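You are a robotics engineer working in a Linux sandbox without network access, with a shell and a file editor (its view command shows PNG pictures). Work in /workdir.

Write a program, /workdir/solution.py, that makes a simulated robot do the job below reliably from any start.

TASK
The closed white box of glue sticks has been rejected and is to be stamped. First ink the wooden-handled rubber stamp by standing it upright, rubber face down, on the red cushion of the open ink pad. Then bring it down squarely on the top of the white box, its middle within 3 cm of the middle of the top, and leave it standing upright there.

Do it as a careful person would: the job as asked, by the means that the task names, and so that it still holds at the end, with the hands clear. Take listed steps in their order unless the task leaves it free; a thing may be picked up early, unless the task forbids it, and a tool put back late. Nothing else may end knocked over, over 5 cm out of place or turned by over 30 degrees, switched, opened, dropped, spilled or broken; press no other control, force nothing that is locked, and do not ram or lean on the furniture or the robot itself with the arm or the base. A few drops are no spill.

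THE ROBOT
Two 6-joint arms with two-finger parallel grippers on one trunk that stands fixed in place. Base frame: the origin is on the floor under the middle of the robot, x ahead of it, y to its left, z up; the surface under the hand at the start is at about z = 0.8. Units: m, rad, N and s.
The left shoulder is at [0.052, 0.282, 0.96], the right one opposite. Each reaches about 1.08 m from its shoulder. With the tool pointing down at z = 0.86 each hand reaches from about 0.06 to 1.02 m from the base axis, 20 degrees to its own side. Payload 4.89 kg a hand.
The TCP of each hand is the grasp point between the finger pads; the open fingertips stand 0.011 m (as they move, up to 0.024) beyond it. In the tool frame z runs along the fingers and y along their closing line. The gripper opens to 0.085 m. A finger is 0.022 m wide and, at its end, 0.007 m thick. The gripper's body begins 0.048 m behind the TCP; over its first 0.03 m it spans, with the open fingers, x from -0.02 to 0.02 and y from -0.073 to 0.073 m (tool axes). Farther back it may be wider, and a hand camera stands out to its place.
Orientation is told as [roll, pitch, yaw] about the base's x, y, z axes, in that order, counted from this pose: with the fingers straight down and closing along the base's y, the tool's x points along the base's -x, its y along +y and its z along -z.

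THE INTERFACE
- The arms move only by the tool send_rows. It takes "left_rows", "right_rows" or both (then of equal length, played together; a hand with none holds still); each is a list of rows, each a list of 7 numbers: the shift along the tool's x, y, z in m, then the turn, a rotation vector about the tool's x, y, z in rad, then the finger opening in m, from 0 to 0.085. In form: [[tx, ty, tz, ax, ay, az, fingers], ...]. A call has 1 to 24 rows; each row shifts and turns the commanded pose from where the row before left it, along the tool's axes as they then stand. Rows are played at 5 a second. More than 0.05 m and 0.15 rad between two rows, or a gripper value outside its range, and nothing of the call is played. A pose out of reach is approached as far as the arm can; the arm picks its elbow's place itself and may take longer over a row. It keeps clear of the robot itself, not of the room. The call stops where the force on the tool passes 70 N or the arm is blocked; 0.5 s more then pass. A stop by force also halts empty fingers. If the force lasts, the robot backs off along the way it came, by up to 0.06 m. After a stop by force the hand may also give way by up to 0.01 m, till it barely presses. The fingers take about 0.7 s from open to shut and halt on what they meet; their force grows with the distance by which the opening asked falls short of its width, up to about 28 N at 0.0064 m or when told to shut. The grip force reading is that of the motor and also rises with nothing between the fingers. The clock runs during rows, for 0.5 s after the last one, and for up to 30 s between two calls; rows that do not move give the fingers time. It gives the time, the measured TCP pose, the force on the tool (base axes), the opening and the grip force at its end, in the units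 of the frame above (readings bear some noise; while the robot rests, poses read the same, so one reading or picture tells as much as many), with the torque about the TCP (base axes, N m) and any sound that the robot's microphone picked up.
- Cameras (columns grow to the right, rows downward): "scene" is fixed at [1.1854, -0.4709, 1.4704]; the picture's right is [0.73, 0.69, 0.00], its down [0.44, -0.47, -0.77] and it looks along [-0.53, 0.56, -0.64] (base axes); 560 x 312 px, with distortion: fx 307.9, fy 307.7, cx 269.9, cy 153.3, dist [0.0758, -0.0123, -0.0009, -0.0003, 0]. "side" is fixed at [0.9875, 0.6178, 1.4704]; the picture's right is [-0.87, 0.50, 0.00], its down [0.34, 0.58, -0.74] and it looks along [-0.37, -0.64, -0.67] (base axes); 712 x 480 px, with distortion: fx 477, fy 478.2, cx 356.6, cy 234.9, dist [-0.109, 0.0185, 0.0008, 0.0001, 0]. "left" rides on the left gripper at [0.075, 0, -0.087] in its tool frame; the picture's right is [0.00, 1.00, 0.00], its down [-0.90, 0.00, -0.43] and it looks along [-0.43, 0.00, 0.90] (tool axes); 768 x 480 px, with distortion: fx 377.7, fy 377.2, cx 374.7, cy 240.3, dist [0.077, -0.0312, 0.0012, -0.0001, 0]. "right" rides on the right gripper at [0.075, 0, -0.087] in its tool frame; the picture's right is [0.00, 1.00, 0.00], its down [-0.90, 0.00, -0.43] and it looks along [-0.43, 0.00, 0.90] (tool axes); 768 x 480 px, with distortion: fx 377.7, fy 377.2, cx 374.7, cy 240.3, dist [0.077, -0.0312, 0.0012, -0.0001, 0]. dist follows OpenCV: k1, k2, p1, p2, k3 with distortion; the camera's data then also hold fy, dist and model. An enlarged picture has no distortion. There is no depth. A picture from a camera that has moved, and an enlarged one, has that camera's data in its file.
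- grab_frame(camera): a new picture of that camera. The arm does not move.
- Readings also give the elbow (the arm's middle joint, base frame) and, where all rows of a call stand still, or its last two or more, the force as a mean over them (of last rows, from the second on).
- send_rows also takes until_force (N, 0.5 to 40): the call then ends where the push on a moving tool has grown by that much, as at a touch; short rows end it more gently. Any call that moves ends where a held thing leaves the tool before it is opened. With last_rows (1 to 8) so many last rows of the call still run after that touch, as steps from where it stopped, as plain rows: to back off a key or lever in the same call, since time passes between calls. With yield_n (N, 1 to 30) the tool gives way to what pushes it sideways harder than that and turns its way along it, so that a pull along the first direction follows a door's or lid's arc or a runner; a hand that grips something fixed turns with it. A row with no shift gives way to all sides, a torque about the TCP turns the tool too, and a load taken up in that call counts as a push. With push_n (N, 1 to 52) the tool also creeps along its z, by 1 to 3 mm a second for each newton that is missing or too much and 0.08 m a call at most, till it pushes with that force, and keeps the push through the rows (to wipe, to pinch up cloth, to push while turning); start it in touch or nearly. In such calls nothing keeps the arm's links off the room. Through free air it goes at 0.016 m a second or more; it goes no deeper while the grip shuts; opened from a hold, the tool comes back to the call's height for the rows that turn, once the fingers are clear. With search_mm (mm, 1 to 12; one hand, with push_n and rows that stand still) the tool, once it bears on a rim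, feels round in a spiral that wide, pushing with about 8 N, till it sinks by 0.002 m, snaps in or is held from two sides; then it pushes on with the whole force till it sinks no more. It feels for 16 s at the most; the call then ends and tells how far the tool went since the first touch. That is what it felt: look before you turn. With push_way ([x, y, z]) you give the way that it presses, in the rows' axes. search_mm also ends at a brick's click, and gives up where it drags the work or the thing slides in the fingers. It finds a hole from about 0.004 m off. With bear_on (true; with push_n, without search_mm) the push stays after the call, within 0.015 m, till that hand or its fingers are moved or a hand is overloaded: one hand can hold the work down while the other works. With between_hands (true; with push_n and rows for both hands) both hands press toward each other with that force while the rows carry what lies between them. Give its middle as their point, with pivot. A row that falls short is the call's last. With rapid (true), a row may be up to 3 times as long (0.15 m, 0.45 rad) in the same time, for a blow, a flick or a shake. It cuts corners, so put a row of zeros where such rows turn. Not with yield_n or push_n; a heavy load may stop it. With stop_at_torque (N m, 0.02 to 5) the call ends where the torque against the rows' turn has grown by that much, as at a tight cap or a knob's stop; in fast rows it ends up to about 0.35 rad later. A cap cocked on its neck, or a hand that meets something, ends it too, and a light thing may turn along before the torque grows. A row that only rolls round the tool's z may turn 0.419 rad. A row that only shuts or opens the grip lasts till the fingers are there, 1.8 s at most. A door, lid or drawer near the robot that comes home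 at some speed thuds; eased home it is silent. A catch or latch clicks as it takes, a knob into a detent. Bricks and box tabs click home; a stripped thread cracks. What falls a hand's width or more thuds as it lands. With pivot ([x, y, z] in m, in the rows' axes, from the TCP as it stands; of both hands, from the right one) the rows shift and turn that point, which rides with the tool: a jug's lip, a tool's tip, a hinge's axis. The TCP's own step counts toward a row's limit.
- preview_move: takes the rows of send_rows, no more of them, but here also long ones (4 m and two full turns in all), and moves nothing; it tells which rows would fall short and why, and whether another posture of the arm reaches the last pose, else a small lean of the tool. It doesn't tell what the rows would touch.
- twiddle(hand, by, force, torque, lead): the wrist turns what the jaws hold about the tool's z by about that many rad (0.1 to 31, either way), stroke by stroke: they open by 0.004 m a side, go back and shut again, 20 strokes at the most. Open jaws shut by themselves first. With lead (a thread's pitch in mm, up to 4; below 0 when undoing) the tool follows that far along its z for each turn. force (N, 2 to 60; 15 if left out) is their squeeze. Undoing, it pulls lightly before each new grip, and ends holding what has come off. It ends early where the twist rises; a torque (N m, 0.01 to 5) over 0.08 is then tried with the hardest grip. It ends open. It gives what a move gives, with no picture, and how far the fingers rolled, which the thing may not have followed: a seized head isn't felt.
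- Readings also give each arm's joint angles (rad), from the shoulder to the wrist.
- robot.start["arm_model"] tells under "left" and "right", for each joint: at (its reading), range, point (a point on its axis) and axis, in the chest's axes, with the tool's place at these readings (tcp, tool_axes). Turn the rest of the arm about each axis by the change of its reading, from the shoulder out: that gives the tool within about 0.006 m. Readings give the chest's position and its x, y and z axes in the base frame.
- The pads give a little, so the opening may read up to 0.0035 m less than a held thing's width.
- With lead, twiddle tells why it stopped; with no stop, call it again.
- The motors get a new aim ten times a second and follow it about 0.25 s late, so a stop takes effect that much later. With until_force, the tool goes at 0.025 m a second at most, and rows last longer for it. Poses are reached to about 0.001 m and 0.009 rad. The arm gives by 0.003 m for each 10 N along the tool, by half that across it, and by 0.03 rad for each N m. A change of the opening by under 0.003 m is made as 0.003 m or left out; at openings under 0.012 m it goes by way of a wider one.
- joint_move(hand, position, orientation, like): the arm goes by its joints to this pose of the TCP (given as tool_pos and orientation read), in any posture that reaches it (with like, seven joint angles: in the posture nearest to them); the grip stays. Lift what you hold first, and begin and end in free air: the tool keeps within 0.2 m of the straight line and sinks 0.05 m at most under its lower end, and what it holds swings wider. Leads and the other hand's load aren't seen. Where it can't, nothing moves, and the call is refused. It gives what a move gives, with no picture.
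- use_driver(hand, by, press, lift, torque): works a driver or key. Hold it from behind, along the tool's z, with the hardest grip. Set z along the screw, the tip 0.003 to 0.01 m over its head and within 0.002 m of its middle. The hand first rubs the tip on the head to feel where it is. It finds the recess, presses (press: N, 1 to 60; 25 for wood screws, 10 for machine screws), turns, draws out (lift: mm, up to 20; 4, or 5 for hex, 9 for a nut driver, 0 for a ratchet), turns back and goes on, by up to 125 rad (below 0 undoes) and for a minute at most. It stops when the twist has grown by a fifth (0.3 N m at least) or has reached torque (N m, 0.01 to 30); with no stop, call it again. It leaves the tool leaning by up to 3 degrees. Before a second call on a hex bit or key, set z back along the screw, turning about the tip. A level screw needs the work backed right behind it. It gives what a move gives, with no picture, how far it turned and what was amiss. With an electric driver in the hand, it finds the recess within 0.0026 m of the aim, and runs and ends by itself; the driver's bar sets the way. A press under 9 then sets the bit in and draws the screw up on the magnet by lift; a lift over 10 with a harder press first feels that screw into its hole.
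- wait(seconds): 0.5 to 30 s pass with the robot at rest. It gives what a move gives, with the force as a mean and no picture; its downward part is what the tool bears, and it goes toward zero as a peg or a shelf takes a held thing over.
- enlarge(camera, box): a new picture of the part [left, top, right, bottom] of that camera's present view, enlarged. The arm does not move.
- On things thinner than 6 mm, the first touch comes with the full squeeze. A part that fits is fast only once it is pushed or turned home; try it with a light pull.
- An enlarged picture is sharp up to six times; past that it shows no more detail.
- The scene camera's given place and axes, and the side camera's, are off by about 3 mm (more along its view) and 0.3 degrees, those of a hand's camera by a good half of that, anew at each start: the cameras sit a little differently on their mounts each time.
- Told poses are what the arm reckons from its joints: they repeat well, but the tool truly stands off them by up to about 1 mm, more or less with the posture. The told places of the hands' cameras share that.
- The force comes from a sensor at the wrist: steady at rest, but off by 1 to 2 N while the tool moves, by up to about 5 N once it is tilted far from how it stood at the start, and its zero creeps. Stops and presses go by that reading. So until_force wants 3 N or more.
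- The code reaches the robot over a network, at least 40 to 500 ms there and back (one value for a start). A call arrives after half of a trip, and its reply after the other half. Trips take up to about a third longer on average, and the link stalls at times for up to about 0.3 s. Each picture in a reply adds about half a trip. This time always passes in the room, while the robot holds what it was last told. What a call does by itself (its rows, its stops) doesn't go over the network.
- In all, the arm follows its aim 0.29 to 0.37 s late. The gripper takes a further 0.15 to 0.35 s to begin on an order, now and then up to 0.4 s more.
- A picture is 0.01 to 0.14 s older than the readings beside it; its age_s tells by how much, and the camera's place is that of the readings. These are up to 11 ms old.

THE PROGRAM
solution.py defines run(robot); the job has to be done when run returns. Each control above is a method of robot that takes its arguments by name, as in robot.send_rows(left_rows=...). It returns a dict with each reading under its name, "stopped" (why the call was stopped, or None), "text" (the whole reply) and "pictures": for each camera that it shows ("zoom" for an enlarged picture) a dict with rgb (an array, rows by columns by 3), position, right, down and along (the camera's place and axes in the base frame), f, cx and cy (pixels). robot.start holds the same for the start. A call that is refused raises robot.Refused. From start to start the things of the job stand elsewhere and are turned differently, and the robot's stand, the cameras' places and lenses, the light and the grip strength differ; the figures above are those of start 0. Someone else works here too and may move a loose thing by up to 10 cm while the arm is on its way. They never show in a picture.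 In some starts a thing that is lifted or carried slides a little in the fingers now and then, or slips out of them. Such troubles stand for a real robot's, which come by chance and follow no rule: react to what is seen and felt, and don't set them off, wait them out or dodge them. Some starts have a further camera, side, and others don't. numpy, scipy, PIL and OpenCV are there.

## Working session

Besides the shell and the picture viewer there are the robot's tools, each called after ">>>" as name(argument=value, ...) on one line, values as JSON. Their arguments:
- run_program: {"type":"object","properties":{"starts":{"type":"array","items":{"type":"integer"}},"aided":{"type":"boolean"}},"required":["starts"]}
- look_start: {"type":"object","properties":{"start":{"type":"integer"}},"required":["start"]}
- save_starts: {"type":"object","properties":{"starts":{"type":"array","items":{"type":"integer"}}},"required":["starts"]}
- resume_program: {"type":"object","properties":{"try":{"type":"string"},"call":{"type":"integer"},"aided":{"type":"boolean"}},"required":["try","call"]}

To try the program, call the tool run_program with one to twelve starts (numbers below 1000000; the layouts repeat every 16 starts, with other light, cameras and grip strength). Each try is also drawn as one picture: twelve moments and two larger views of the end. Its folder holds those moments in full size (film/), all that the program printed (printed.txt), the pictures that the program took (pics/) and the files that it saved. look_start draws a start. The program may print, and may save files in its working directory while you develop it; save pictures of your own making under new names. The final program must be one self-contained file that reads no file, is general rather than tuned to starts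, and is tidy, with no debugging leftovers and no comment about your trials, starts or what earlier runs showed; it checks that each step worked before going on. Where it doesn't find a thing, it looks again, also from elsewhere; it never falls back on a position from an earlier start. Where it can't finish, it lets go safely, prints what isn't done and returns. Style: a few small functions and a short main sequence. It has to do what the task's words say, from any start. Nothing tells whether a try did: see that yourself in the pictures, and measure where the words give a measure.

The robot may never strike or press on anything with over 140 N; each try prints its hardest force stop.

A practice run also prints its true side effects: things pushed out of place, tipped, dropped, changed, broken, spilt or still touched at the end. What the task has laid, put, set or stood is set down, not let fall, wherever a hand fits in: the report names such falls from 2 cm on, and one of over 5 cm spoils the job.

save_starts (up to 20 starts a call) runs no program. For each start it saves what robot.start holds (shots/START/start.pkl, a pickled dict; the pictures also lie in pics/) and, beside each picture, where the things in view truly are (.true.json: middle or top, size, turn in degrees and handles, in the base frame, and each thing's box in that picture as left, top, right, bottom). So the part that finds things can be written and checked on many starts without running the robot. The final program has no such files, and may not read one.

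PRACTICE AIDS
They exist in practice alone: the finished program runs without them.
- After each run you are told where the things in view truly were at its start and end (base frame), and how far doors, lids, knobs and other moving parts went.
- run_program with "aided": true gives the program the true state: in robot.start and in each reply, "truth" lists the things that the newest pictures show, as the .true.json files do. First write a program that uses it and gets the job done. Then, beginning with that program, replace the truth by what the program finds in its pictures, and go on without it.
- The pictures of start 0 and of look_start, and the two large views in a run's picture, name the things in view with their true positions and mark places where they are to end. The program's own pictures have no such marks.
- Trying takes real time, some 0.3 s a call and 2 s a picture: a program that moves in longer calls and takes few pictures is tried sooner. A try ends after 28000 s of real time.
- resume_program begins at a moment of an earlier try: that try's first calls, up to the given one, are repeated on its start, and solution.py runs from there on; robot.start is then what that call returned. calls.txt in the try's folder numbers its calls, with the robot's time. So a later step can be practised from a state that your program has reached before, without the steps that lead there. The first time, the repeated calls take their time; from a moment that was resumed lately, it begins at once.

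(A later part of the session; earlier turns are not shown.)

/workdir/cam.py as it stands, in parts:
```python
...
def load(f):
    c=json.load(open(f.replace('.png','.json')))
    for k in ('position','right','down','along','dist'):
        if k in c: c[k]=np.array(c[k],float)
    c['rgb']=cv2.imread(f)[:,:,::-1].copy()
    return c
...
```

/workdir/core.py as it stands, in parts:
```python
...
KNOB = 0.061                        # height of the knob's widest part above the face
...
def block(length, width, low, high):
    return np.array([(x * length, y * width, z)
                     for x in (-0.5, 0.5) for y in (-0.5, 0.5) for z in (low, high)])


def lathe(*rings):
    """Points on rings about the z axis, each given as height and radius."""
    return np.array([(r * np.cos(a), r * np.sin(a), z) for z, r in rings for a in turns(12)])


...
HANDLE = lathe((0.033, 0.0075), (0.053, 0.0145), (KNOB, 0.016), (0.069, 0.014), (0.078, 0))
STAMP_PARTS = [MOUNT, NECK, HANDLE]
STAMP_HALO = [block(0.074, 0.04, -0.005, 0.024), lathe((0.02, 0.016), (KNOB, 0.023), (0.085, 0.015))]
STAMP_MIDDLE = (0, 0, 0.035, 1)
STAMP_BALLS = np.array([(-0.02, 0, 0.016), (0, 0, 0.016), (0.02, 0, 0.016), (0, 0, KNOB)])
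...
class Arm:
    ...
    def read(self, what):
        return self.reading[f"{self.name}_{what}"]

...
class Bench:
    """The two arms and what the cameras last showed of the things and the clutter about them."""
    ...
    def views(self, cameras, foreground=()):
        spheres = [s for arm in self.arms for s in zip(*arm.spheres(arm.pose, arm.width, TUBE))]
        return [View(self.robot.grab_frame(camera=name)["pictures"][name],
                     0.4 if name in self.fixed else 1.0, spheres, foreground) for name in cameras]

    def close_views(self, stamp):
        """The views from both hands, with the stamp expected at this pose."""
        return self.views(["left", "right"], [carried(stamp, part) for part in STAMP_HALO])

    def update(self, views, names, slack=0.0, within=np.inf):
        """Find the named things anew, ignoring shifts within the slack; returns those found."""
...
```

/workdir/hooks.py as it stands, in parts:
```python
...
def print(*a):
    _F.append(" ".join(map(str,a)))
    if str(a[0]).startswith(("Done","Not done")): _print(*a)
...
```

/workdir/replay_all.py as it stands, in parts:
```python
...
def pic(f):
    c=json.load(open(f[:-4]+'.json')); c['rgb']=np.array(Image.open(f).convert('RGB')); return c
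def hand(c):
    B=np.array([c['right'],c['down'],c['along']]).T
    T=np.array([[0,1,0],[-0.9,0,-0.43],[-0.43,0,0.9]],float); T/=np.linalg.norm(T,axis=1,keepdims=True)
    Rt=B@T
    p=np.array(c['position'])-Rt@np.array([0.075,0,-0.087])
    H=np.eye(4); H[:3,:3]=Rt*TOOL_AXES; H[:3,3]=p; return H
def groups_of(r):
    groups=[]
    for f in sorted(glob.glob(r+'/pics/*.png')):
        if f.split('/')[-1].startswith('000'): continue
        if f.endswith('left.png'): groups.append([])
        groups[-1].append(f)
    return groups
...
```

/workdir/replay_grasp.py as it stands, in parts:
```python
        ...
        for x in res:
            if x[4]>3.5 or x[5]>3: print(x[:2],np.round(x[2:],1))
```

View /workdir/v/a.png

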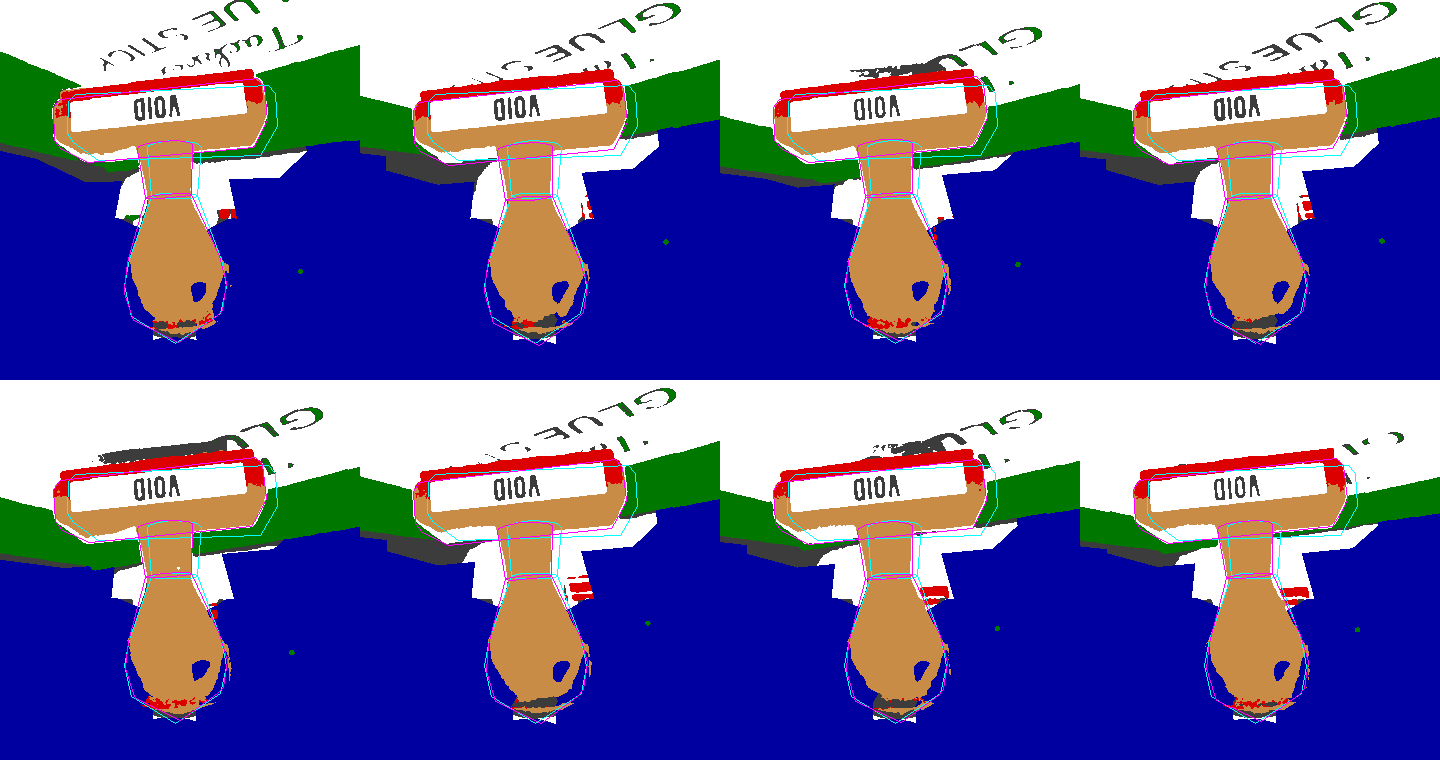

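```bash
cd /workdir && python - <<'E'
s=open('core.py').read()
a='''STAMP_HALO = [block(0.074, 0.04, -0.005, 0.024), lathe((0.02, 0.016), (KNOB, 0.023), (0.085, 0.015))]
'''
b='''STAMP_HALO = [block(0.074, 0.04, -0.005, 0.024),        # the stamp with a margin round it
              lathe((0.02, 0.016), (KNOB, 0.023), (0.085, 0.015))]
'''
assert a in s
open('core.py','w').write(s.replace(a,b))
E
awk 'length>100' core.py
echo OLD; OLD=1 python replay_grasp.py runs/018_* runs/019_* | head -40; echo NEW; python replay_grasp.py runs/018_* runs/019_* | head -40
```

```text
OLD
155 [[ 1.3  0.8  3.3  1.4 22.5]
 [ 4.6  2.9  8.2  5.7 41.7]
 [ 9.2  6.2 12.5 11.  60.1]]
('6400', '025') [0.4 0.  3.6 0.  4.5]
('6400', '029') [2.3 1.5 5.7 1.9 4.6]
('6401', '029') [2.3 2.  4.7 3.2 1. ]
('6401', '062') [ 1.9  0.8  4.3  0.8 22.6]
('6402', '059') [ 4.7  4.5  6.4  5.4 31.4]
('6402', '063') [ 0.3  0.3  6.7  5.6 33.6]
('6402', '066') [ 1.2  1.   7.6  6.3 33.5]
('6403', '064') [ 4.4  1.4  7.   2.8 14.3]
('6404', '022') [ 3.6  0.8  3.6  0.8 37.9]
('6404', '025') [ 0.1  0.   3.6  0.  37.9]
('6404', '029') [ 3.3  0.5  3.7  0.8 37.8]
('6404', '060') [ 1.1  1.   3.8  1.9 22.8]
('6404', '063') [ 1.   0.   4.5  1.8 22.7]
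('6405', '023') [3.6 1.2 3.6 1.2 0.3]
('6405', '027') [0.6 0.  4.1 1.4 1.1]
('6405', '030') [0.5 0.  4.1 1.6 1. ]
('6406', '030') [ 2.2  0.   4.5  0.5 30.4]
('6406', '062') [ 1.1  0.2  4.2  1.6 15.6]
('6407', '029') [2.4 2.6 4.9 3.1 2.5]
('6409', '055') [ 8.8  1.6  8.8  1.6 15. ]
('6409', '058') [ 0.   0.   8.8  1.7 16.2]
('6409', '062') [ 2.7  0.  11.1  1.9 16.2]
('6410', '022') [ 2.4  3.4  2.4  3.4 37.8]
('6410', '025') [ 0.3  0.2  2.2  3.7 39.2]
('6410', '029') [ 1.   1.1  2.2  3.6 39.2]
('6412', '029') [ 2.7  1.3  4.1  2.  39.8]
('6412', '056') [ 6.1  6.2  6.1  6.2 55.2]
('6412', '060') [ 7.8  4.8 10.5  3.6 59. ]
('6412', '063') [ 8.4  3.7  5.6  6.4 55.9]
('6412', '067') [ 8.   4.1 10.2  6.1 58.9]
('6412', '070') [ 8.1  5.3  5.3  6.2 54.8]
('6412', '074') [ 7.1  4.   9.2  5.5 58.8]
('6412', '077') [ 1.4  2.7  8.1  4.  58.3]
('6412', '081') [ 3.2  5.1  5.7  5.7 58.3]
('6413', '062') [ 0.9  0.9  4.3  2.9 23.5]
('6413', '066') [ 0.3  0.7  4.6  3.2 23.5]
('6414', '056') [ 9.2  4.9  9.2  4.9 39.7]
NEW
155 [[ 1.   0.7  3.3  1.6 22.5]
 [ 4.2  2.   8.8  4.9 41.7]
 [21.   6.2 24.4  7.8 60.1]]
('6400', '025') [0.4 0.  3.6 0.  4.5]
('6400', '029') [2.3 1.5 5.7 1.9 4.6]
('6401', '029') [2.3 2.  4.7 3.2 1. ]
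('6401', '055') [ 4.1  1.4  4.1  1.4 22.4]
('6401', '058') [ 0.   0.6  4.1  1.3 22.6]
('6401', '062') [ 0.8  0.4  4.6  1.2 22.6]
('6402', '056') [21.   2.7 21.   2.7 30. ]
('6402', '059') [ 5.4  5.8 24.4  6.3 31.4]
('6402', '063') [ 0.   0.1 24.4  6.3 33.6]
('6402', '066') [ 0.5  0.7 24.1  6.6 33.5]
('6403', '064') [ 4.4  1.4  7.   2.8 14.3]
('6404', '029') [11.8  1.4 10.7  3.1 37.8]
('6404', '056') [ 4.3  1.6  4.3  1.6 22.1]
('6404', '060') [ 0.2  0.8  4.3  1.8 22.8]
('6404', '063') [ 0.6  0.   4.7  1.7 22.7]
('6405', '023') [3.6 1.2 3.6 1.2 0.3]
('6405', '027') [0.6 0.  4.1 1.4 1.1]
('6405', '030') [0.5 0.  4.1 1.6 1. ]
('6406', '062') [ 1.1  0.2  4.2  1.6 15.6]
('6407', '029') [2.4 2.6 4.9 3.1 2.5]
('6407', '058') [ 0.5  0.   3.9  0.5 27.3]
('6407', '062') [ 0.7  0.   4.5  0.6 27.3]
('6409', '055') [ 8.8  1.6  8.8  1.6 15. ]
('6409', '058') [ 0.   0.   8.8  1.7 16.2]
('6409', '062') [ 2.7  0.  11.1  1.9 16.2]
('6410', '022') [ 1.7  3.4  1.7  3.4 37.8]
('6410', '025') [ 2.8  0.8  3.6  4.  39.2]
('6410', '029') [11.2  1.3 14.1  4.6 39.2]
('6412', '029') [ 2.2  1.   4.2  2.2 39.8]
('6412', '056') [ 5.1  4.8  5.1  4.8 55.2]
('6412', '060') [ 0.8  0.7  5.1  4.7 59. ]
('6412', '063') [ 1.2  0.5  5.1  5.  55.9]
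('6412', '067') [ 0.9  0.   5.   5.  58.9]
('6412', '070') [ 1.   0.8  4.9  5.3 54.8]
('6412', '074') [ 0.8  0.9  5.   5.3 58.8]
('6412', '077') [ 0.2  0.   4.9  5.2 58.3]
('6412', '081') [ 0.6  0.4  5.1  5.7 58.3]
```

```bash
cd /workdir && python replay_grasp.py runs/018_start6402 && cp v/a.png v/b.png && python replay_grasp.py runs/018_start6410 && python - <<'E'
from PIL import Image
a,b=Image.open('v/b.png'),Image.open('v/a.png')
o=Image.new('RGB',(1440,1140)); o.paste(a,(0,0)); o.paste(b.crop((0,0,1440,380)),(0,760))
o.paste(Image.open('runs/018_start6410/pics/029_left.png').convert('RGB').crop((200,60,560,440)),(1080,760))
o.resize((1152,912)).save('v/c.png')
E
```

```text
023 vs first mm [-0.8 -0.6  0.3] rot [-1.3 -0.5  1.3] match 0.84 first 0.83
027 vs first mm [-1.3 -0.4  1. ] rot [-2.1 -0.9  1.4] match 0.86 first 0.84
030 vs first mm [-1.5 -0.   1.3] rot [-2.3 -1.6  1.1] match 0.85 first 0.82
056 vs first mm [-14.5  -1.8  15. ] rot [0.3 0.8 2.5] match 0.89 first 0.74
059 vs first mm [-15.3  -3.3  18.8] rot [-4.4 -2.2  3.9] match 0.86 first 0.73
063 vs first mm [-15.9  -4.6  18. ] rot [-4.5 -2.5  3.6] match 0.85 first 0.73
066 vs first mm [-15.9  -4.7  17.5] rot [-4.8 -2.5  3.8] match 0.87 first 0.74
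022 vs first mm [-1.2  1.  -0.6] rot [ 1.4  2.1 -2.3] match 0.77 first 0.75
025 vs first mm [-3.4  0.3  1.1] rot [ 1.4  2.9 -2.4] match 0.79 first 0.76
029 vs first mm [-9.3 -0.7 10.6] rot [ 1.7  3.6 -2.1] match 0.83 first 0.8
055 vs first mm [-1.1 -1.3 -0.1] rot [-0.4  1.2 -0.1] match 0.88 first 0.86
058 vs first mm [-1.1 -1.1 -0.2] rot [-0.1  1.3 -0.3] match 0.82 first 0.81
062 vs first mm [-0.7 -0.9  0.9] rot [-0.1  1.1 -0. ] match 0.88 first 0.89
066 vs first mm [-0.7 -1.   1.5] rot [-0.2  1.   0.2] match 0.92 first 0.9
```

View /workdir/v/c.png

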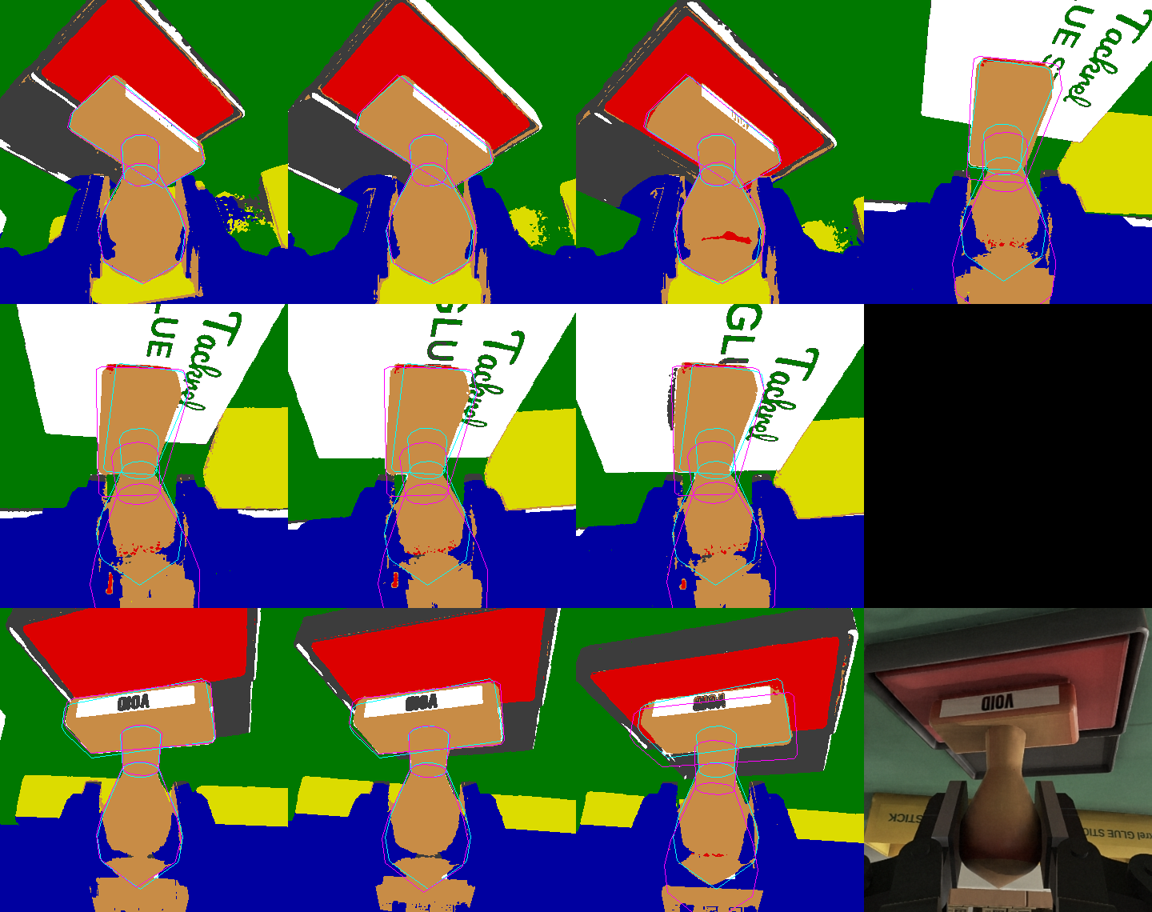

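```bash
cd /workdir && python - <<'E'
s=open('core.py').read()
b='''STAMP_HALO = [block(0.074, 0.04, -0.005, 0.024),        # the stamp with a margin round it
              lathe((0.02, 0.016), (KNOB, 0.023), (0.085, 0.015))]
'''
assert b in s
s=s.replace(b,'').replace('STAMP_HALO','STAMP_PARTS')
open('core.py','w').write(s)
E
sed -i 's/STAMP_HALO/STAMP_PARTS/' replay_all.py
sed -i 's/if x\[4\]>3.5 or x\[5\]>3/if x[2]>4.5 or x[3]>3.5/' replay_grasp.py
echo OLD; OLD=1 python replay_grasp.py runs/018_* runs/019_* | head -40; echo NEW; python replay_grasp.py runs/018_* runs/019_* | head -40
```

```text
OLD
155 [[ 1.3  0.8  3.3  1.4 22.5]
 [ 4.6  2.9  8.2  5.7 41.7]
 [ 9.2  6.2 12.5 11.  60.1]]
('6402', '059') [ 4.7  4.5  6.4  5.4 31.4]
('6409', '055') [ 8.8  1.6  8.8  1.6 15. ]
('6412', '056') [ 6.1  6.2  6.1  6.2 55.2]
('6412', '060') [ 7.8  4.8 10.5  3.6 59. ]
('6412', '063') [ 8.4  3.7  5.6  6.4 55.9]
('6412', '067') [ 8.   4.1 10.2  6.1 58.9]
('6412', '070') [ 8.1  5.3  5.3  6.2 54.8]
('6412', '074') [ 7.1  4.   9.2  5.5 58.8]
('6412', '081') [ 3.2  5.1  5.7  5.7 58.3]
('6414', '056') [ 9.2  4.9  9.2  4.9 39.7]
('6414', '059') [ 4.2  5.6 12.5 10.5 42.8]
('8000', '064') [ 6.5  1.6  9.1  1.8 17.2]
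('8002', '023') [ 4.6  2.   4.6  2.  19.9]
('8003', '022') [6.8 2.9 6.8 2.9 7.3]
('8004', '056') [ 5.6  1.2  5.6  1.2 22.2]
('8010', '055') [ 9.1  6.1  9.1  6.1 27.7]
('8012', '056') [ 4.7  5.1  4.7  5.1 54.9]
('8012', '060') [ 6.3  4.4  6.9  4.  60.1]
('8012', '063') [ 4.4  4.6  3.5  8.5 56.8]
NEW
155 [[ 1.1  0.7  3.1  1.4 22.5]
 [ 3.9  1.6  7.2  4.8 41.7]
 [ 8.9  6.  11.7  8.5 60.1]]
('6402', '059') [ 4.9  3.4  6.5  4.  31.4]
('6404', '022') [ 2.7  4.6  2.7  4.6 37.9]
('6409', '055') [ 8.8  1.6  8.8  1.6 15. ]
('6410', '022') [ 1.9  3.9  1.9  3.9 37.8]
('6412', '056') [ 4.9  4.7  4.9  4.7 55.2]
('6414', '056') [ 8.5  4.7  8.5  4.7 39.7]
('6414', '059') [ 3.9  3.7 11.7  8.4 42.8]
('8000', '064') [ 6.5  1.6  9.1  1.8 17.2]
('8002', '023') [ 4.6  2.   4.6  2.  19.9]
('8003', '022') [6.8 2.9 6.8 2.9 7.3]
('8004', '056') [ 5.9  1.5  5.9  1.5 22.2]
('8010', '055') [ 8.9  6.   8.9  6.  27.7]
```

```bash
cd /workdir && for r in 019_start6414 018_start6409 019_start8010; do python replay_grasp.py runs/$r | tail -n +4; cp v/a.png v/t_$r.png; done; python - <<'E'
from PIL import Image
o=Image.new('RGB',(1440,1140))
import glob
for i,(r,n) in enumerate((('019_start6414','056'),('018_start6409','055'),('019_start8010','055'))):
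    a=Image.open(f'v/t_{r}.png')
    o.paste(a.crop((1080,0,1440,380)),(720,380*i)); o.paste(a.crop((0,380,360,760)),(1080,380*i))
    fs=sorted(glob.glob(f'runs/{r}/pics/*_*.png'))
    import numpy as np
    from replay_all import *
    gs=groups_of(f'runs/{r}'); k=[j for j,g in enumerate(gs) if g[0].endswith(n+'_left.png')][0]
    for c,g in enumerate(gs[k-1:k+1]):
        f=min(g,key=lambda f:hand(pic(f))[2,3])
        o.paste(Image.open(f).convert('RGB').crop((200,60,560,440)),(360*c,380*i))
o.resize((1152,912)).save('v/c.png')
E
```

```text
056 vs first mm [-7.5 -3.7  1.7] rot [-3.8  2.4  1.3] match 0.9 first 0.83
059 vs first mm [-10.1  -5.8   0.5] rot [-6.7  4.8  1.7] match 0.91 first 0.77
063 vs first mm [-10.1  -5.6  -0.5] rot [-6.8  4.9  1.4] match 0.91 first 0.77
066 vs first mm [-10.1  -5.7  -0.6] rot [-6.8  5.   1.4] match 0.91 first 0.78
055 vs first mm [-5.7 -5.   4.4] rot [-1.   1.1  0.9] match 0.92 first 0.83
058 vs first mm [-5.8 -5.1  4.2] rot [-1.   1.1  0.9] match 0.93 first 0.84
062 vs first mm [-6.4 -6.3  6.6] rot [-1.3  1.1  1.1] match 0.93 first 0.79
055 vs first mm [-1.  -7.5  4.7] rot [-5.2 -1.7  2.6] match 0.91 first 0.79
058 vs first mm [-2.  -7.7  4. ] rot [-5.3 -1.2  2.6] match 0.92 first 0.77
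062 vs first mm [-1.7 -7.5  4.4] rot [-5.5 -1.4  2.7] match 0.92 first 0.79
065 vs first mm [-1.8 -7.6  4.3] rot [-5.5 -1.6  2.6] match 0.93 first 0.8
```

View /workdir/v/c.png

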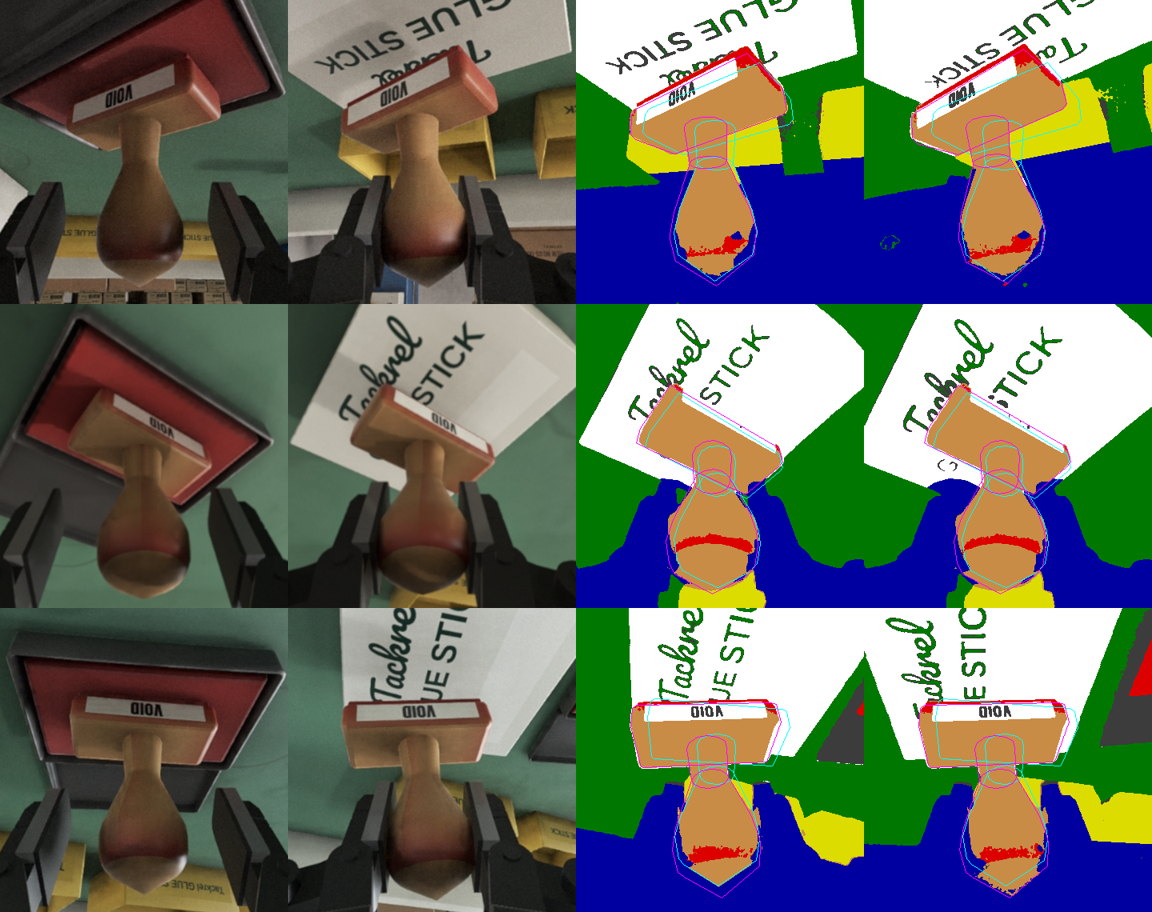

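```bash
cd /workdir && diff core_v18.py core.py; awk 'length>100' core.py; cp core.py solution.py && python - <<'E'
import pickle, glob, numpy as np, solution as S
st=pickle.load(open(sorted(glob.glob('shots/*/start.pkl'))[0],'rb'))
class R:
    start=st
    def grab_frame(self,camera): return {'pictures':{camera:st['pictures'][camera]}}
b=S.Bench(R())
v=b.views(['left','right']+b.fixed); print(b.update(v,S.THINGS))
v=b.close_views(b.poses['stamp']); print(len(v), b.update(v,['stamp'],within=0.12))
E
```

```text
145c145
<     """A picture as undistorted colour classes, with the robot's own parts marked as hidden."""
---
>     """A picture as undistorted colour classes.
147c147,151
<     def __init__(self, picture, trust, spheres):
---
>     The robot's own parts count as hidden, and so does the room beyond the bench, except where
>     one of the convex parts of the foreground stands before it.
>     """
> 
>     def __init__(self, picture, trust, spheres, foreground):
161a166,167
>         mask, window = self.outline(foreground)
>         spared = window[mask > 0]
162a169
>         window[mask > 0] = spared
447c454
<     def views(self, cameras):
---
>     def views(self, cameras, foreground=()):
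450c457,461
<                      0.4 if name in self.fixed else 1.0, spheres) for name in cameras]
---
>                      0.4 if name in self.fixed else 1.0, spheres, foreground) for name in cameras]
> 
>     def close_views(self, stamp):
>         """The views from both hands, with the stamp expected at this pose."""
>         return self.views(["left", "right"], [carried(stamp, part) for part in STAMP_PARTS])
656c667
<         views = bench.views(["left", "right"])
---
>         views = bench.close_views(bench.poses["stamp"])
659c670
<         bench.update(views, ("pad", "box"), slack=0.015)
---
>         bench.update(views, ("pad", "box"), slack=0.04)
714c725
<             views = bench.views(["left", "right"])
---
>             views = bench.close_views(arm.pose @ inv(arm.grasp))
{'pad', 'stamp', 'box'}
2 {'stamp'}
```

>>> run_program(starts=[9602,9604,9606,9608,9609,9610,9612,9613,9614,9615,9628,9618])

```text
start 9602: the program ran to its end; ended at 94 s after 61 calls; force stops 0; side effects: none; picture: runs/020_start9602/film.png
truly, at the start (base frame, m): rubber stamp middle [0.792, 0.22, 0.839], turned -90.0 degrees; despatch pad top [0.946, 0.062, 0.814], turned -158.0 degrees; inner box middle [0.959, -0.158, 0.83], turned -6.0 degrees; glue stick middle [0.79, 0.375, 0.852], turned 66.0 degrees; glue stick middle [0.782, 0.43, 0.852], turned 66.0 degrees; glue stick middle [0.799, 0.485, 0.852], turned 27.0 degrees; glue stick middle [0.744, 0.54, 0.852], turned 75.0 degrees
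truly, at the end (base frame, m): rubber stamp middle [0.959, -0.158, 0.899], turned 173.0 degrees; despatch pad top [0.946, 0.062, 0.814], turned -158.0 degrees; inner box middle [0.959, -0.158, 0.83], turned -6.0 degrees; glue stick middle [0.79, 0.375, 0.852], turned 66.0 degrees; glue stick middle [0.782, 0.43, 0.852], turned 66.0 degrees; glue stick middle [0.799, 0.485, 0.852], turned 27.0 degrees; glue stick middle [0.744, 0.54, 0.852], turned 75.0 degrees; inner box middle [0.77, -0.45, 0.83], turned -91.0 degrees; glue stick middle [0.758, 0.595, 0.852], turned 75.0 degrees
truly, parts that move: boxing table second drawer slides from 0 (shut) to 330 (open) mm: -0 at the start, -0 to -0 on the way, -0 at the end
Done: the stamp is inked and stands on the white box.

start 9604: the program ran to its end; ended at 106 s after 61 calls; force stops 0; side effects: none; picture: runs/020_start9604/film.png
truly, at the start (base frame, m): rubber stamp middle [1.05, 0.133, 0.839], turned -90.0 degrees; despatch pad top [0.888, 0.096, 0.814], turned -62.0 degrees; inner box middle [0.969, -0.173, 0.83], turned 150.0 degrees; glue stick middle [0.89, 0.375, 0.852], turned 66.0 degrees; glue stick middle [0.882, 0.43, 0.852], turned 66.0 degrees; glue stick middle [0.844, 0.54, 0.852], turned 75.0 degrees; inner box middle [0.87, -0.45, 0.83], turned -91.0 degrees; glue stick middle [0.899, 0.485, 0.852], turned 27.0 degrees
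truly, at the end (base frame, m): rubber stamp middle [0.964, -0.172, 0.899], turned -122.0 degrees; despatch pad top [0.888, 0.095, 0.814], turned -62.0 degrees; inner box middle [0.969, -0.173, 0.83], turned 150.0 degrees; glue stick middle [0.882, 0.43, 0.852], turned 66.0 degrees; glue stick middle [0.89, 0.375, 0.852], turned 66.0 degrees; glue stick middle [0.844, 0.54, 0.852], turned 75.0 degrees; inner box middle [0.87, -0.45, 0.83], turned -91.0 degrees
truly, parts that move: boxing table second drawer slides from 0 (shut) to 330 (open) mm: -0 at the start, -0 to -0 on the way, -0 at the end
Done: the stamp is inked and stands on the white box.

start 9606: the program ran to its end; ended at 101 s after 60 calls; force stops 0; side effects: none; picture: runs/020_start9606/film.png
truly, at the start (base frame, m): rubber stamp middle [1.026, 0.164, 0.839], turned -90.0 degrees; despatch pad top [0.873, 0.07, 0.814], turned -131.0 degrees; inner box middle [0.951, -0.172, 0.83], turned -157.0 degrees; glue stick middle [0.84, 0.325, 0.852], turned 66.0 degrees; glue stick middle [0.832, 0.38, 0.852], turned 66.0 degrees; glue stick middle [0.794, 0.49, 0.852], turned 75.0 degrees; glue stick middle [0.848, 0.435, 0.852], turned 27.0 degrees
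truly, at the end (base frame, m): rubber stamp middle [0.948, -0.174, 0.899], turned -156.0 degrees; despatch pad top [0.873, 0.07, 0.814], turned -131.0 degrees; inner box middle [0.951, -0.172, 0.83], turned -157.0 degrees; glue stick middle [0.832, 0.38, 0.852], turned 66.0 degrees; glue stick middle [0.794, 0.49, 0.852], turned 75.0 degrees; glue stick middle [0.84, 0.325, 0.852], turned 66.0 degrees; glue stick middle [0.848, 0.435, 0.852], turned 27.0 degrees; glue stick middle [0.808, 0.545, 0.852], turned 75.0 degrees; inner box middle [0.82, -0.5, 0.83], turned -91.0 degrees
truly, parts that move: boxing table second drawer slides from 0 (shut) to 330 (open) mm: -0 at the start, -0 to -0 on the way, -0 at the end
Done: the stamp is inked and stands on the white box.

start 9608: the program ran to its end; ended at 98 s after 61 calls; force stops 0; side effects: none; picture: runs/020_start9608/film.png
truly, at the start (base frame, m): rubber stamp middle [0.956, 0.242, 0.839], turned -90.0 degrees; despatch pad top [0.737, 0.126, 0.814], turned 41.0 degrees; inner box middle [1.002, -0.156, 0.83], turned 39.0 degrees; ink pad middle [0.713, 0.153, 0.808], turned 41.0 degrees; glue stick middle [0.84, 0.375, 0.852], turned 66.0 degrees; glue stick middle [0.832, 0.43, 0.852], turned 66.0 degrees; glue stick middle [0.848, 0.485, 0.852], turned 27.0 degrees; glue stick middle [0.794, 0.54, 0.852], turned 75.0 degrees
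truly, at the end (base frame, m): rubber stamp middle [1.003, -0.156, 0.899], turned -140.0 degrees; despatch pad top [0.737, 0.126, 0.814], turned 41.0 degrees; inner box middle [1.002, -0.156, 0.83], turned 39.0 degrees; glue stick middle [0.84, 0.375, 0.852], turned 66.0 degrees; glue stick middle [0.832, 0.43, 0.852], turned 66.0 degrees; glue stick middle [0.794, 0.54, 0.852], turned 75.0 degrees; glue stick middle [0.848, 0.485, 0.852], turned 27.0 degrees; inner box middle [0.82, -0.45, 0.83], turned -91.0 degrees
truly, parts that move: boxing table second drawer slides from 0 (shut) to 330 (open) mm: -0 at the start, -0 to -0 on the way, -0 at the end
Done: the stamp is inked and stands on the white box.

start 9609: the program ran to its end; ended at 100 s after 63 calls; force stops 0; side effects: none; picture: runs/020_start9609/film.png
truly, at the start (base frame, m): rubber stamp middle [1.028, 0.173, 0.839], turned -90.0 degrees; despatch pad top [0.816, 0.136, 0.814], turned -94.0 degrees; inner box middle [0.921, -0.124, 0.83], turned 170.0 degrees; inner box middle [0.87, -0.4, 0.83], turned -91.0 degrees
truly, at the end (base frame, m): rubber stamp middle [0.919, -0.125, 0.899], turned -99.0 degrees; despatch pad top [0.816, 0.136, 0.814], turned -94.0 degrees; inner box middle [0.921, -0.124, 0.83], turned 170.0 degrees; glue stick middle [0.89, 0.425, 0.852], turned 66.0 degrees; inner box middle [0.87, -0.4, 0.83], turned -91.0 degrees; glue stick middle [0.882, 0.48, 0.852], turned 66.0 degrees
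truly, parts that move: boxing table second drawer slides from 0 (shut) to 330 (open) mm: -0 at the start, -0 to -0 on the way, -0 at the end
Done: the stamp is inked and stands on the white box.

start 9610: the program ran to its end; ended at 91 s after 61 calls; force stops 0; side effects: none; picture: runs/020_start9610/film.png
truly, at the start (base frame, m): rubber stamp middle [1.088, 0.215, 0.839], turned -90.0 degrees; despatch pad top [0.956, 0.022, 0.814], turned -65.0 degrees; inner box middle [0.987, -0.141, 0.83], turned -160.0 degrees; glue stick middle [0.89, 0.375, 0.852], turned 66.0 degrees; glue stick middle [0.882, 0.43, 0.852], turned 66.0 degrees; glue stick middle [0.844, 0.54, 0.852], turned 75.0 degrees; glue stick middle [0.898, 0.485, 0.852], turned 27.0 degrees
truly, at the end (base frame, m): rubber stamp middle [0.981, -0.14, 0.899], turned -71.0 degrees; despatch pad top [0.956, 0.022, 0.814], turned -65.0 degrees; inner box middle [0.987, -0.141, 0.83], turned -160.0 degrees; glue stick middle [0.882, 0.43, 0.852], turned 66.0 degrees; glue stick middle [0.89, 0.375, 0.852], turned 66.0 degrees; glue stick middle [0.844, 0.54, 0.852], turned 75.0 degrees; inner box middle [0.87, -0.45, 0.83], turned -91.0 degrees
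truly, parts that move: boxing table second drawer slides from 0 (shut) to 330 (open) mm: -0 at the start, -0 to -0 on the way, -0 at the end
Done: the stamp is inked and stands on the white box.

start 9612: the program ran to its end; ended at 108 s after 63 calls; force stops 0; side effects: none; picture: runs/020_start9612/film.png
truly, at the start (base frame, m): rubber stamp middle [0.897, 0.213, 0.839], turned -90.0 degrees; despatch pad top [1.091, 0.181, 0.814], turned 107.0 degrees; inner box middle [0.958, -0.147, 0.83], turned -86.0 degrees; glue stick middle [0.882, 0.43, 0.852], turned 66.0 degrees; glue stick middle [0.844, 0.54, 0.852], turned 75.0 degrees; glue stick middle [0.89, 0.375, 0.852], turned 66.0 degrees; glue stick middle [0.899, 0.485, 0.852], turned 27.0 degrees; glue stick middle [0.858, 0.595, 0.852], turned 75.0 degrees
truly, at the end (base frame, m): rubber stamp middle [0.953, -0.145, 0.899], turned -110.0 degrees; despatch pad top [1.091, 0.181, 0.814], turned 107.0 degrees; inner box middle [0.958, -0.147, 0.83], turned -86.0 degrees; glue stick middle [0.882, 0.43, 0.852], turned 66.0 degrees; glue stick middle [0.89, 0.375, 0.852], turned 66.0 degrees; glue stick middle [0.844, 0.54, 0.852], turned 75.0 degrees; inner box middle [0.87, -0.45, 0.83], turned -91.0 degrees; glue stick middle [0.899, 0.485, 0.852], turned 27.0 degrees
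truly, parts that move: boxing table second drawer slides from 0 (shut) to 330 (open) mm: -0 at the start, -0 to -0 on the way, -0 at the end
Done: the stamp is inked and stands on the white box.

start 9613: the program ran to its end; ended at 103 s after 63 calls; force stops 0; side effects: none; picture: runs/020_start9613/film.png
truly, at the start (base frame, m): rubber stamp middle [0.951, 0.25, 0.839], turned -90.0 degrees; despatch pad top [0.788, 0.228, 0.814], turned -164.0 degrees; inner box middle [0.915, -0.127, 0.83], turned 22.0 degrees; glue stick middle [0.79, 0.425, 0.852], turned 66.0 degrees; glue stick middle [0.782, 0.48, 0.852], turned 66.0 degrees; glue stick middle [0.799, 0.535, 0.852], turned 27.0 degrees; glue stick middle [0.744, 0.59, 0.852], turned 75.0 degrees; glue stick middle [0.758, 0.645, 0.852], turned 75.0 degrees; ink pad middle [0.798, 0.193, 0.808], turned -164.0 degrees; glue stick middle [0.774, 0.7, 0.852], turned 30.0 degrees; inner box middle [0.77, -0.4, 0.83], turned -91.0 degrees
truly, at the end (base frame, m): rubber stamp middle [0.913, -0.128, 0.899], turned -159.0 degrees; despatch pad top [0.788, 0.228, 0.814], turned -164.0 degrees; inner box middle [0.915, -0.127, 0.83], turned 22.0 degrees; glue stick middle [0.79, 0.425, 0.852], turned 66.0 degrees; glue stick middle [0.782, 0.48, 0.852], turned 66.0 degrees; inner box middle [0.77, -0.4, 0.83], turned -91.0 degrees; glue stick middle [0.799, 0.535, 0.852], turned 27.0 degrees; glue stick middle [0.744, 0.59, 0.852], turned 75.0 degrees; inner box middle [0.77, -0.57, 0.83], turned -89.0 degrees
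truly, parts that move: boxing table second drawer slides from 0 (shut) to 330 (open) mm: -0 at the start, -0 to -0 on the way, -0 at the end
Done: the stamp is inked and stands on the white box.

start 9614: the program ran to its end; ended at 108 s after 60 calls; force stops 0; side effects: none; picture: runs/020_start9614/film.png
truly, at the start (base frame, m): rubber stamp middle [0.943, 0.245, 0.839], turned -90.0 degrees; despatch pad top [0.809, 0.18, 0.814], turned 140.0 degrees; inner box middle [1.003, 0.036, 0.83], turned -75.0 degrees; ink pad middle [0.786, 0.152, 0.808], turned 140.0 degrees; glue stick middle [0.89, 0.375, 0.852], turned 66.0 degrees; glue stick middle [0.882, 0.43, 0.852], turned 66.0 degrees; glue stick middle [0.844, 0.54, 0.852], turned 75.0 degrees
truly, at the end (base frame, m): rubber stamp middle [0.997, 0.04, 0.899], turned -78.0 degrees; despatch pad top [0.809, 0.18, 0.814], turned 140.0 degrees; inner box middle [1.003, 0.036, 0.83], turned -75.0 degrees; glue stick middle [0.882, 0.43, 0.852], turned 66.0 degrees; glue stick middle [0.89, 0.375, 0.852], turned 66.0 degrees; glue stick middle [0.844, 0.54, 0.852], turned 75.0 degrees; inner box middle [0.87, -0.45, 0.83], turned -91.0 degrees
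truly, parts that move: boxing table second drawer slides from 0 (shut) to 330 (open) mm: -0 at the start, -0 to -0 on the way, -0 at the end
Done: the stamp is inked and stands on the white box.

start 9615: the program ran to its end; ended at 94 s after 61 calls; force stops 0; side effects: none; picture: runs/020_start9615/film.png
truly, at the start (base frame, m): rubber stamp middle [0.741, 0.086, 0.839], turned -90.0 degrees; despatch pad top [0.964, -0.022, 0.814], turned 3.0 degrees; inner box middle [0.89, -0.199, 0.83], turned 164.0 degrees
truly, at the end (base frame, m): rubber stamp middle [0.891, -0.197, 0.899], turned 165.0 degrees; despatch pad top [0.964, -0.022, 0.814], turned 3.0 degrees; inner box middle [0.89, -0.199, 0.83], turned 164.0 degrees; glue stick middle [0.832, 0.38, 0.852], turned 66.0 degrees; glue stick middle [0.794, 0.49, 0.852], turned 75.0 degrees; glue stick middle [0.84, 0.325, 0.852], turned 66.0 degrees; glue stick middle [0.849, 0.435, 0.852], turned 27.0 degrees; glue stick middle [0.808, 0.545, 0.852], turned 75.0 degrees; inner box middle [0.82, -0.5, 0.83], turned -91.0 degrees
truly, parts that move: boxing table second drawer slides from 0 (shut) to 330 (open) mm: -0 at the start, -0 to -0 on the way, -0 at the end
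Done: the stamp is inked and stands on the white box.

start 9628: the program ran to its end; ended at 92 s after 62 calls; force stops 0; side effects: none; picture: runs/020_start9628/film.png
truly, at the start (base frame, m): rubber stamp middle [0.897, 0.213, 0.839], turned -90.0 degrees; despatch pad top [1.091, 0.181, 0.814], turned 107.0 degrees; inner box middle [0.958, -0.147, 0.83], turned -86.0 degrees; glue stick middle [0.89, 0.375, 0.852], turned 66.0 degrees; glue stick middle [0.882, 0.43, 0.852], turned 66.0 degrees; glue stick middle [0.844, 0.54, 0.852], turned 75.0 degrees
truly, at the end (base frame, m): rubber stamp middle [0.955, -0.144, 0.899], turned -129.0 degrees; despatch pad top [1.091, 0.181, 0.814], turned 107.0 degrees; inner box middle [0.958, -0.147, 0.83], turned -86.0 degrees; glue stick middle [0.882, 0.43, 0.852], turned 66.0 degrees; glue stick middle [0.89, 0.375, 0.852], turned 66.0 degrees; glue stick middle [0.844, 0.54, 0.852], turned 75.0 degrees; glue stick middle [0.899, 0.485, 0.852], turned 27.0 degrees; inner box middle [0.87, -0.45, 0.83], turned -91.0 degrees
truly, parts that move: boxing table second drawer slides from 0 (shut) to 330 (open) mm: -0 at the start, -0 to -0 on the way, -0 at the end
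Done: the stamp is inked and stands on the white box.

start 9618: the program ran to its end; ended at 110 s after 61 calls; force stops 0; side effects: none; picture: runs/020_start9618/film.png
truly, at the start (base frame, m): rubber stamp middle [0.792, 0.22, 0.839], turned -90.0 degrees; despatch pad top [0.946, 0.063, 0.814], turned -158.0 degrees; inner box middle [0.959, -0.158, 0.83], turned -6.0 degrees; glue stick middle [0.79, 0.375, 0.852], turned 66.0 degrees; glue stick middle [0.782, 0.43, 0.852], turned 66.0 degrees; glue stick middle [0.798, 0.485, 0.852], turned 27.0 degrees; glue stick middle [0.744, 0.54, 0.852], turned 75.0 degrees
truly, at the end (base frame, m): rubber stamp middle [0.957, -0.153, 0.899], turned 174.0 degrees; despatch pad top [0.946, 0.063, 0.814], turned -158.0 degrees; inner box middle [0.959, -0.158, 0.83], turned -6.0 degrees; glue stick middle [0.79, 0.375, 0.852], turned 66.0 degrees; glue stick middle [0.782, 0.43, 0.852], turned 66.0 degrees; glue stick middle [0.798, 0.485, 0.852], turned 27.0 degrees; inner box middle [0.77, -0.45, 0.83], turned -91.0 degrees; glue stick middle [0.744, 0.54, 0.852], turned 75.0 degrees; glue stick middle [0.758, 0.595, 0.852], turned 75.0 degrees
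truly, parts that move: boxing table second drawer slides from 0 (shut) to 330 (open) mm: -0 at the start, -0 to -0 on the way, -0 at the end
Done: the stamp is inked and stands on the white box.
```

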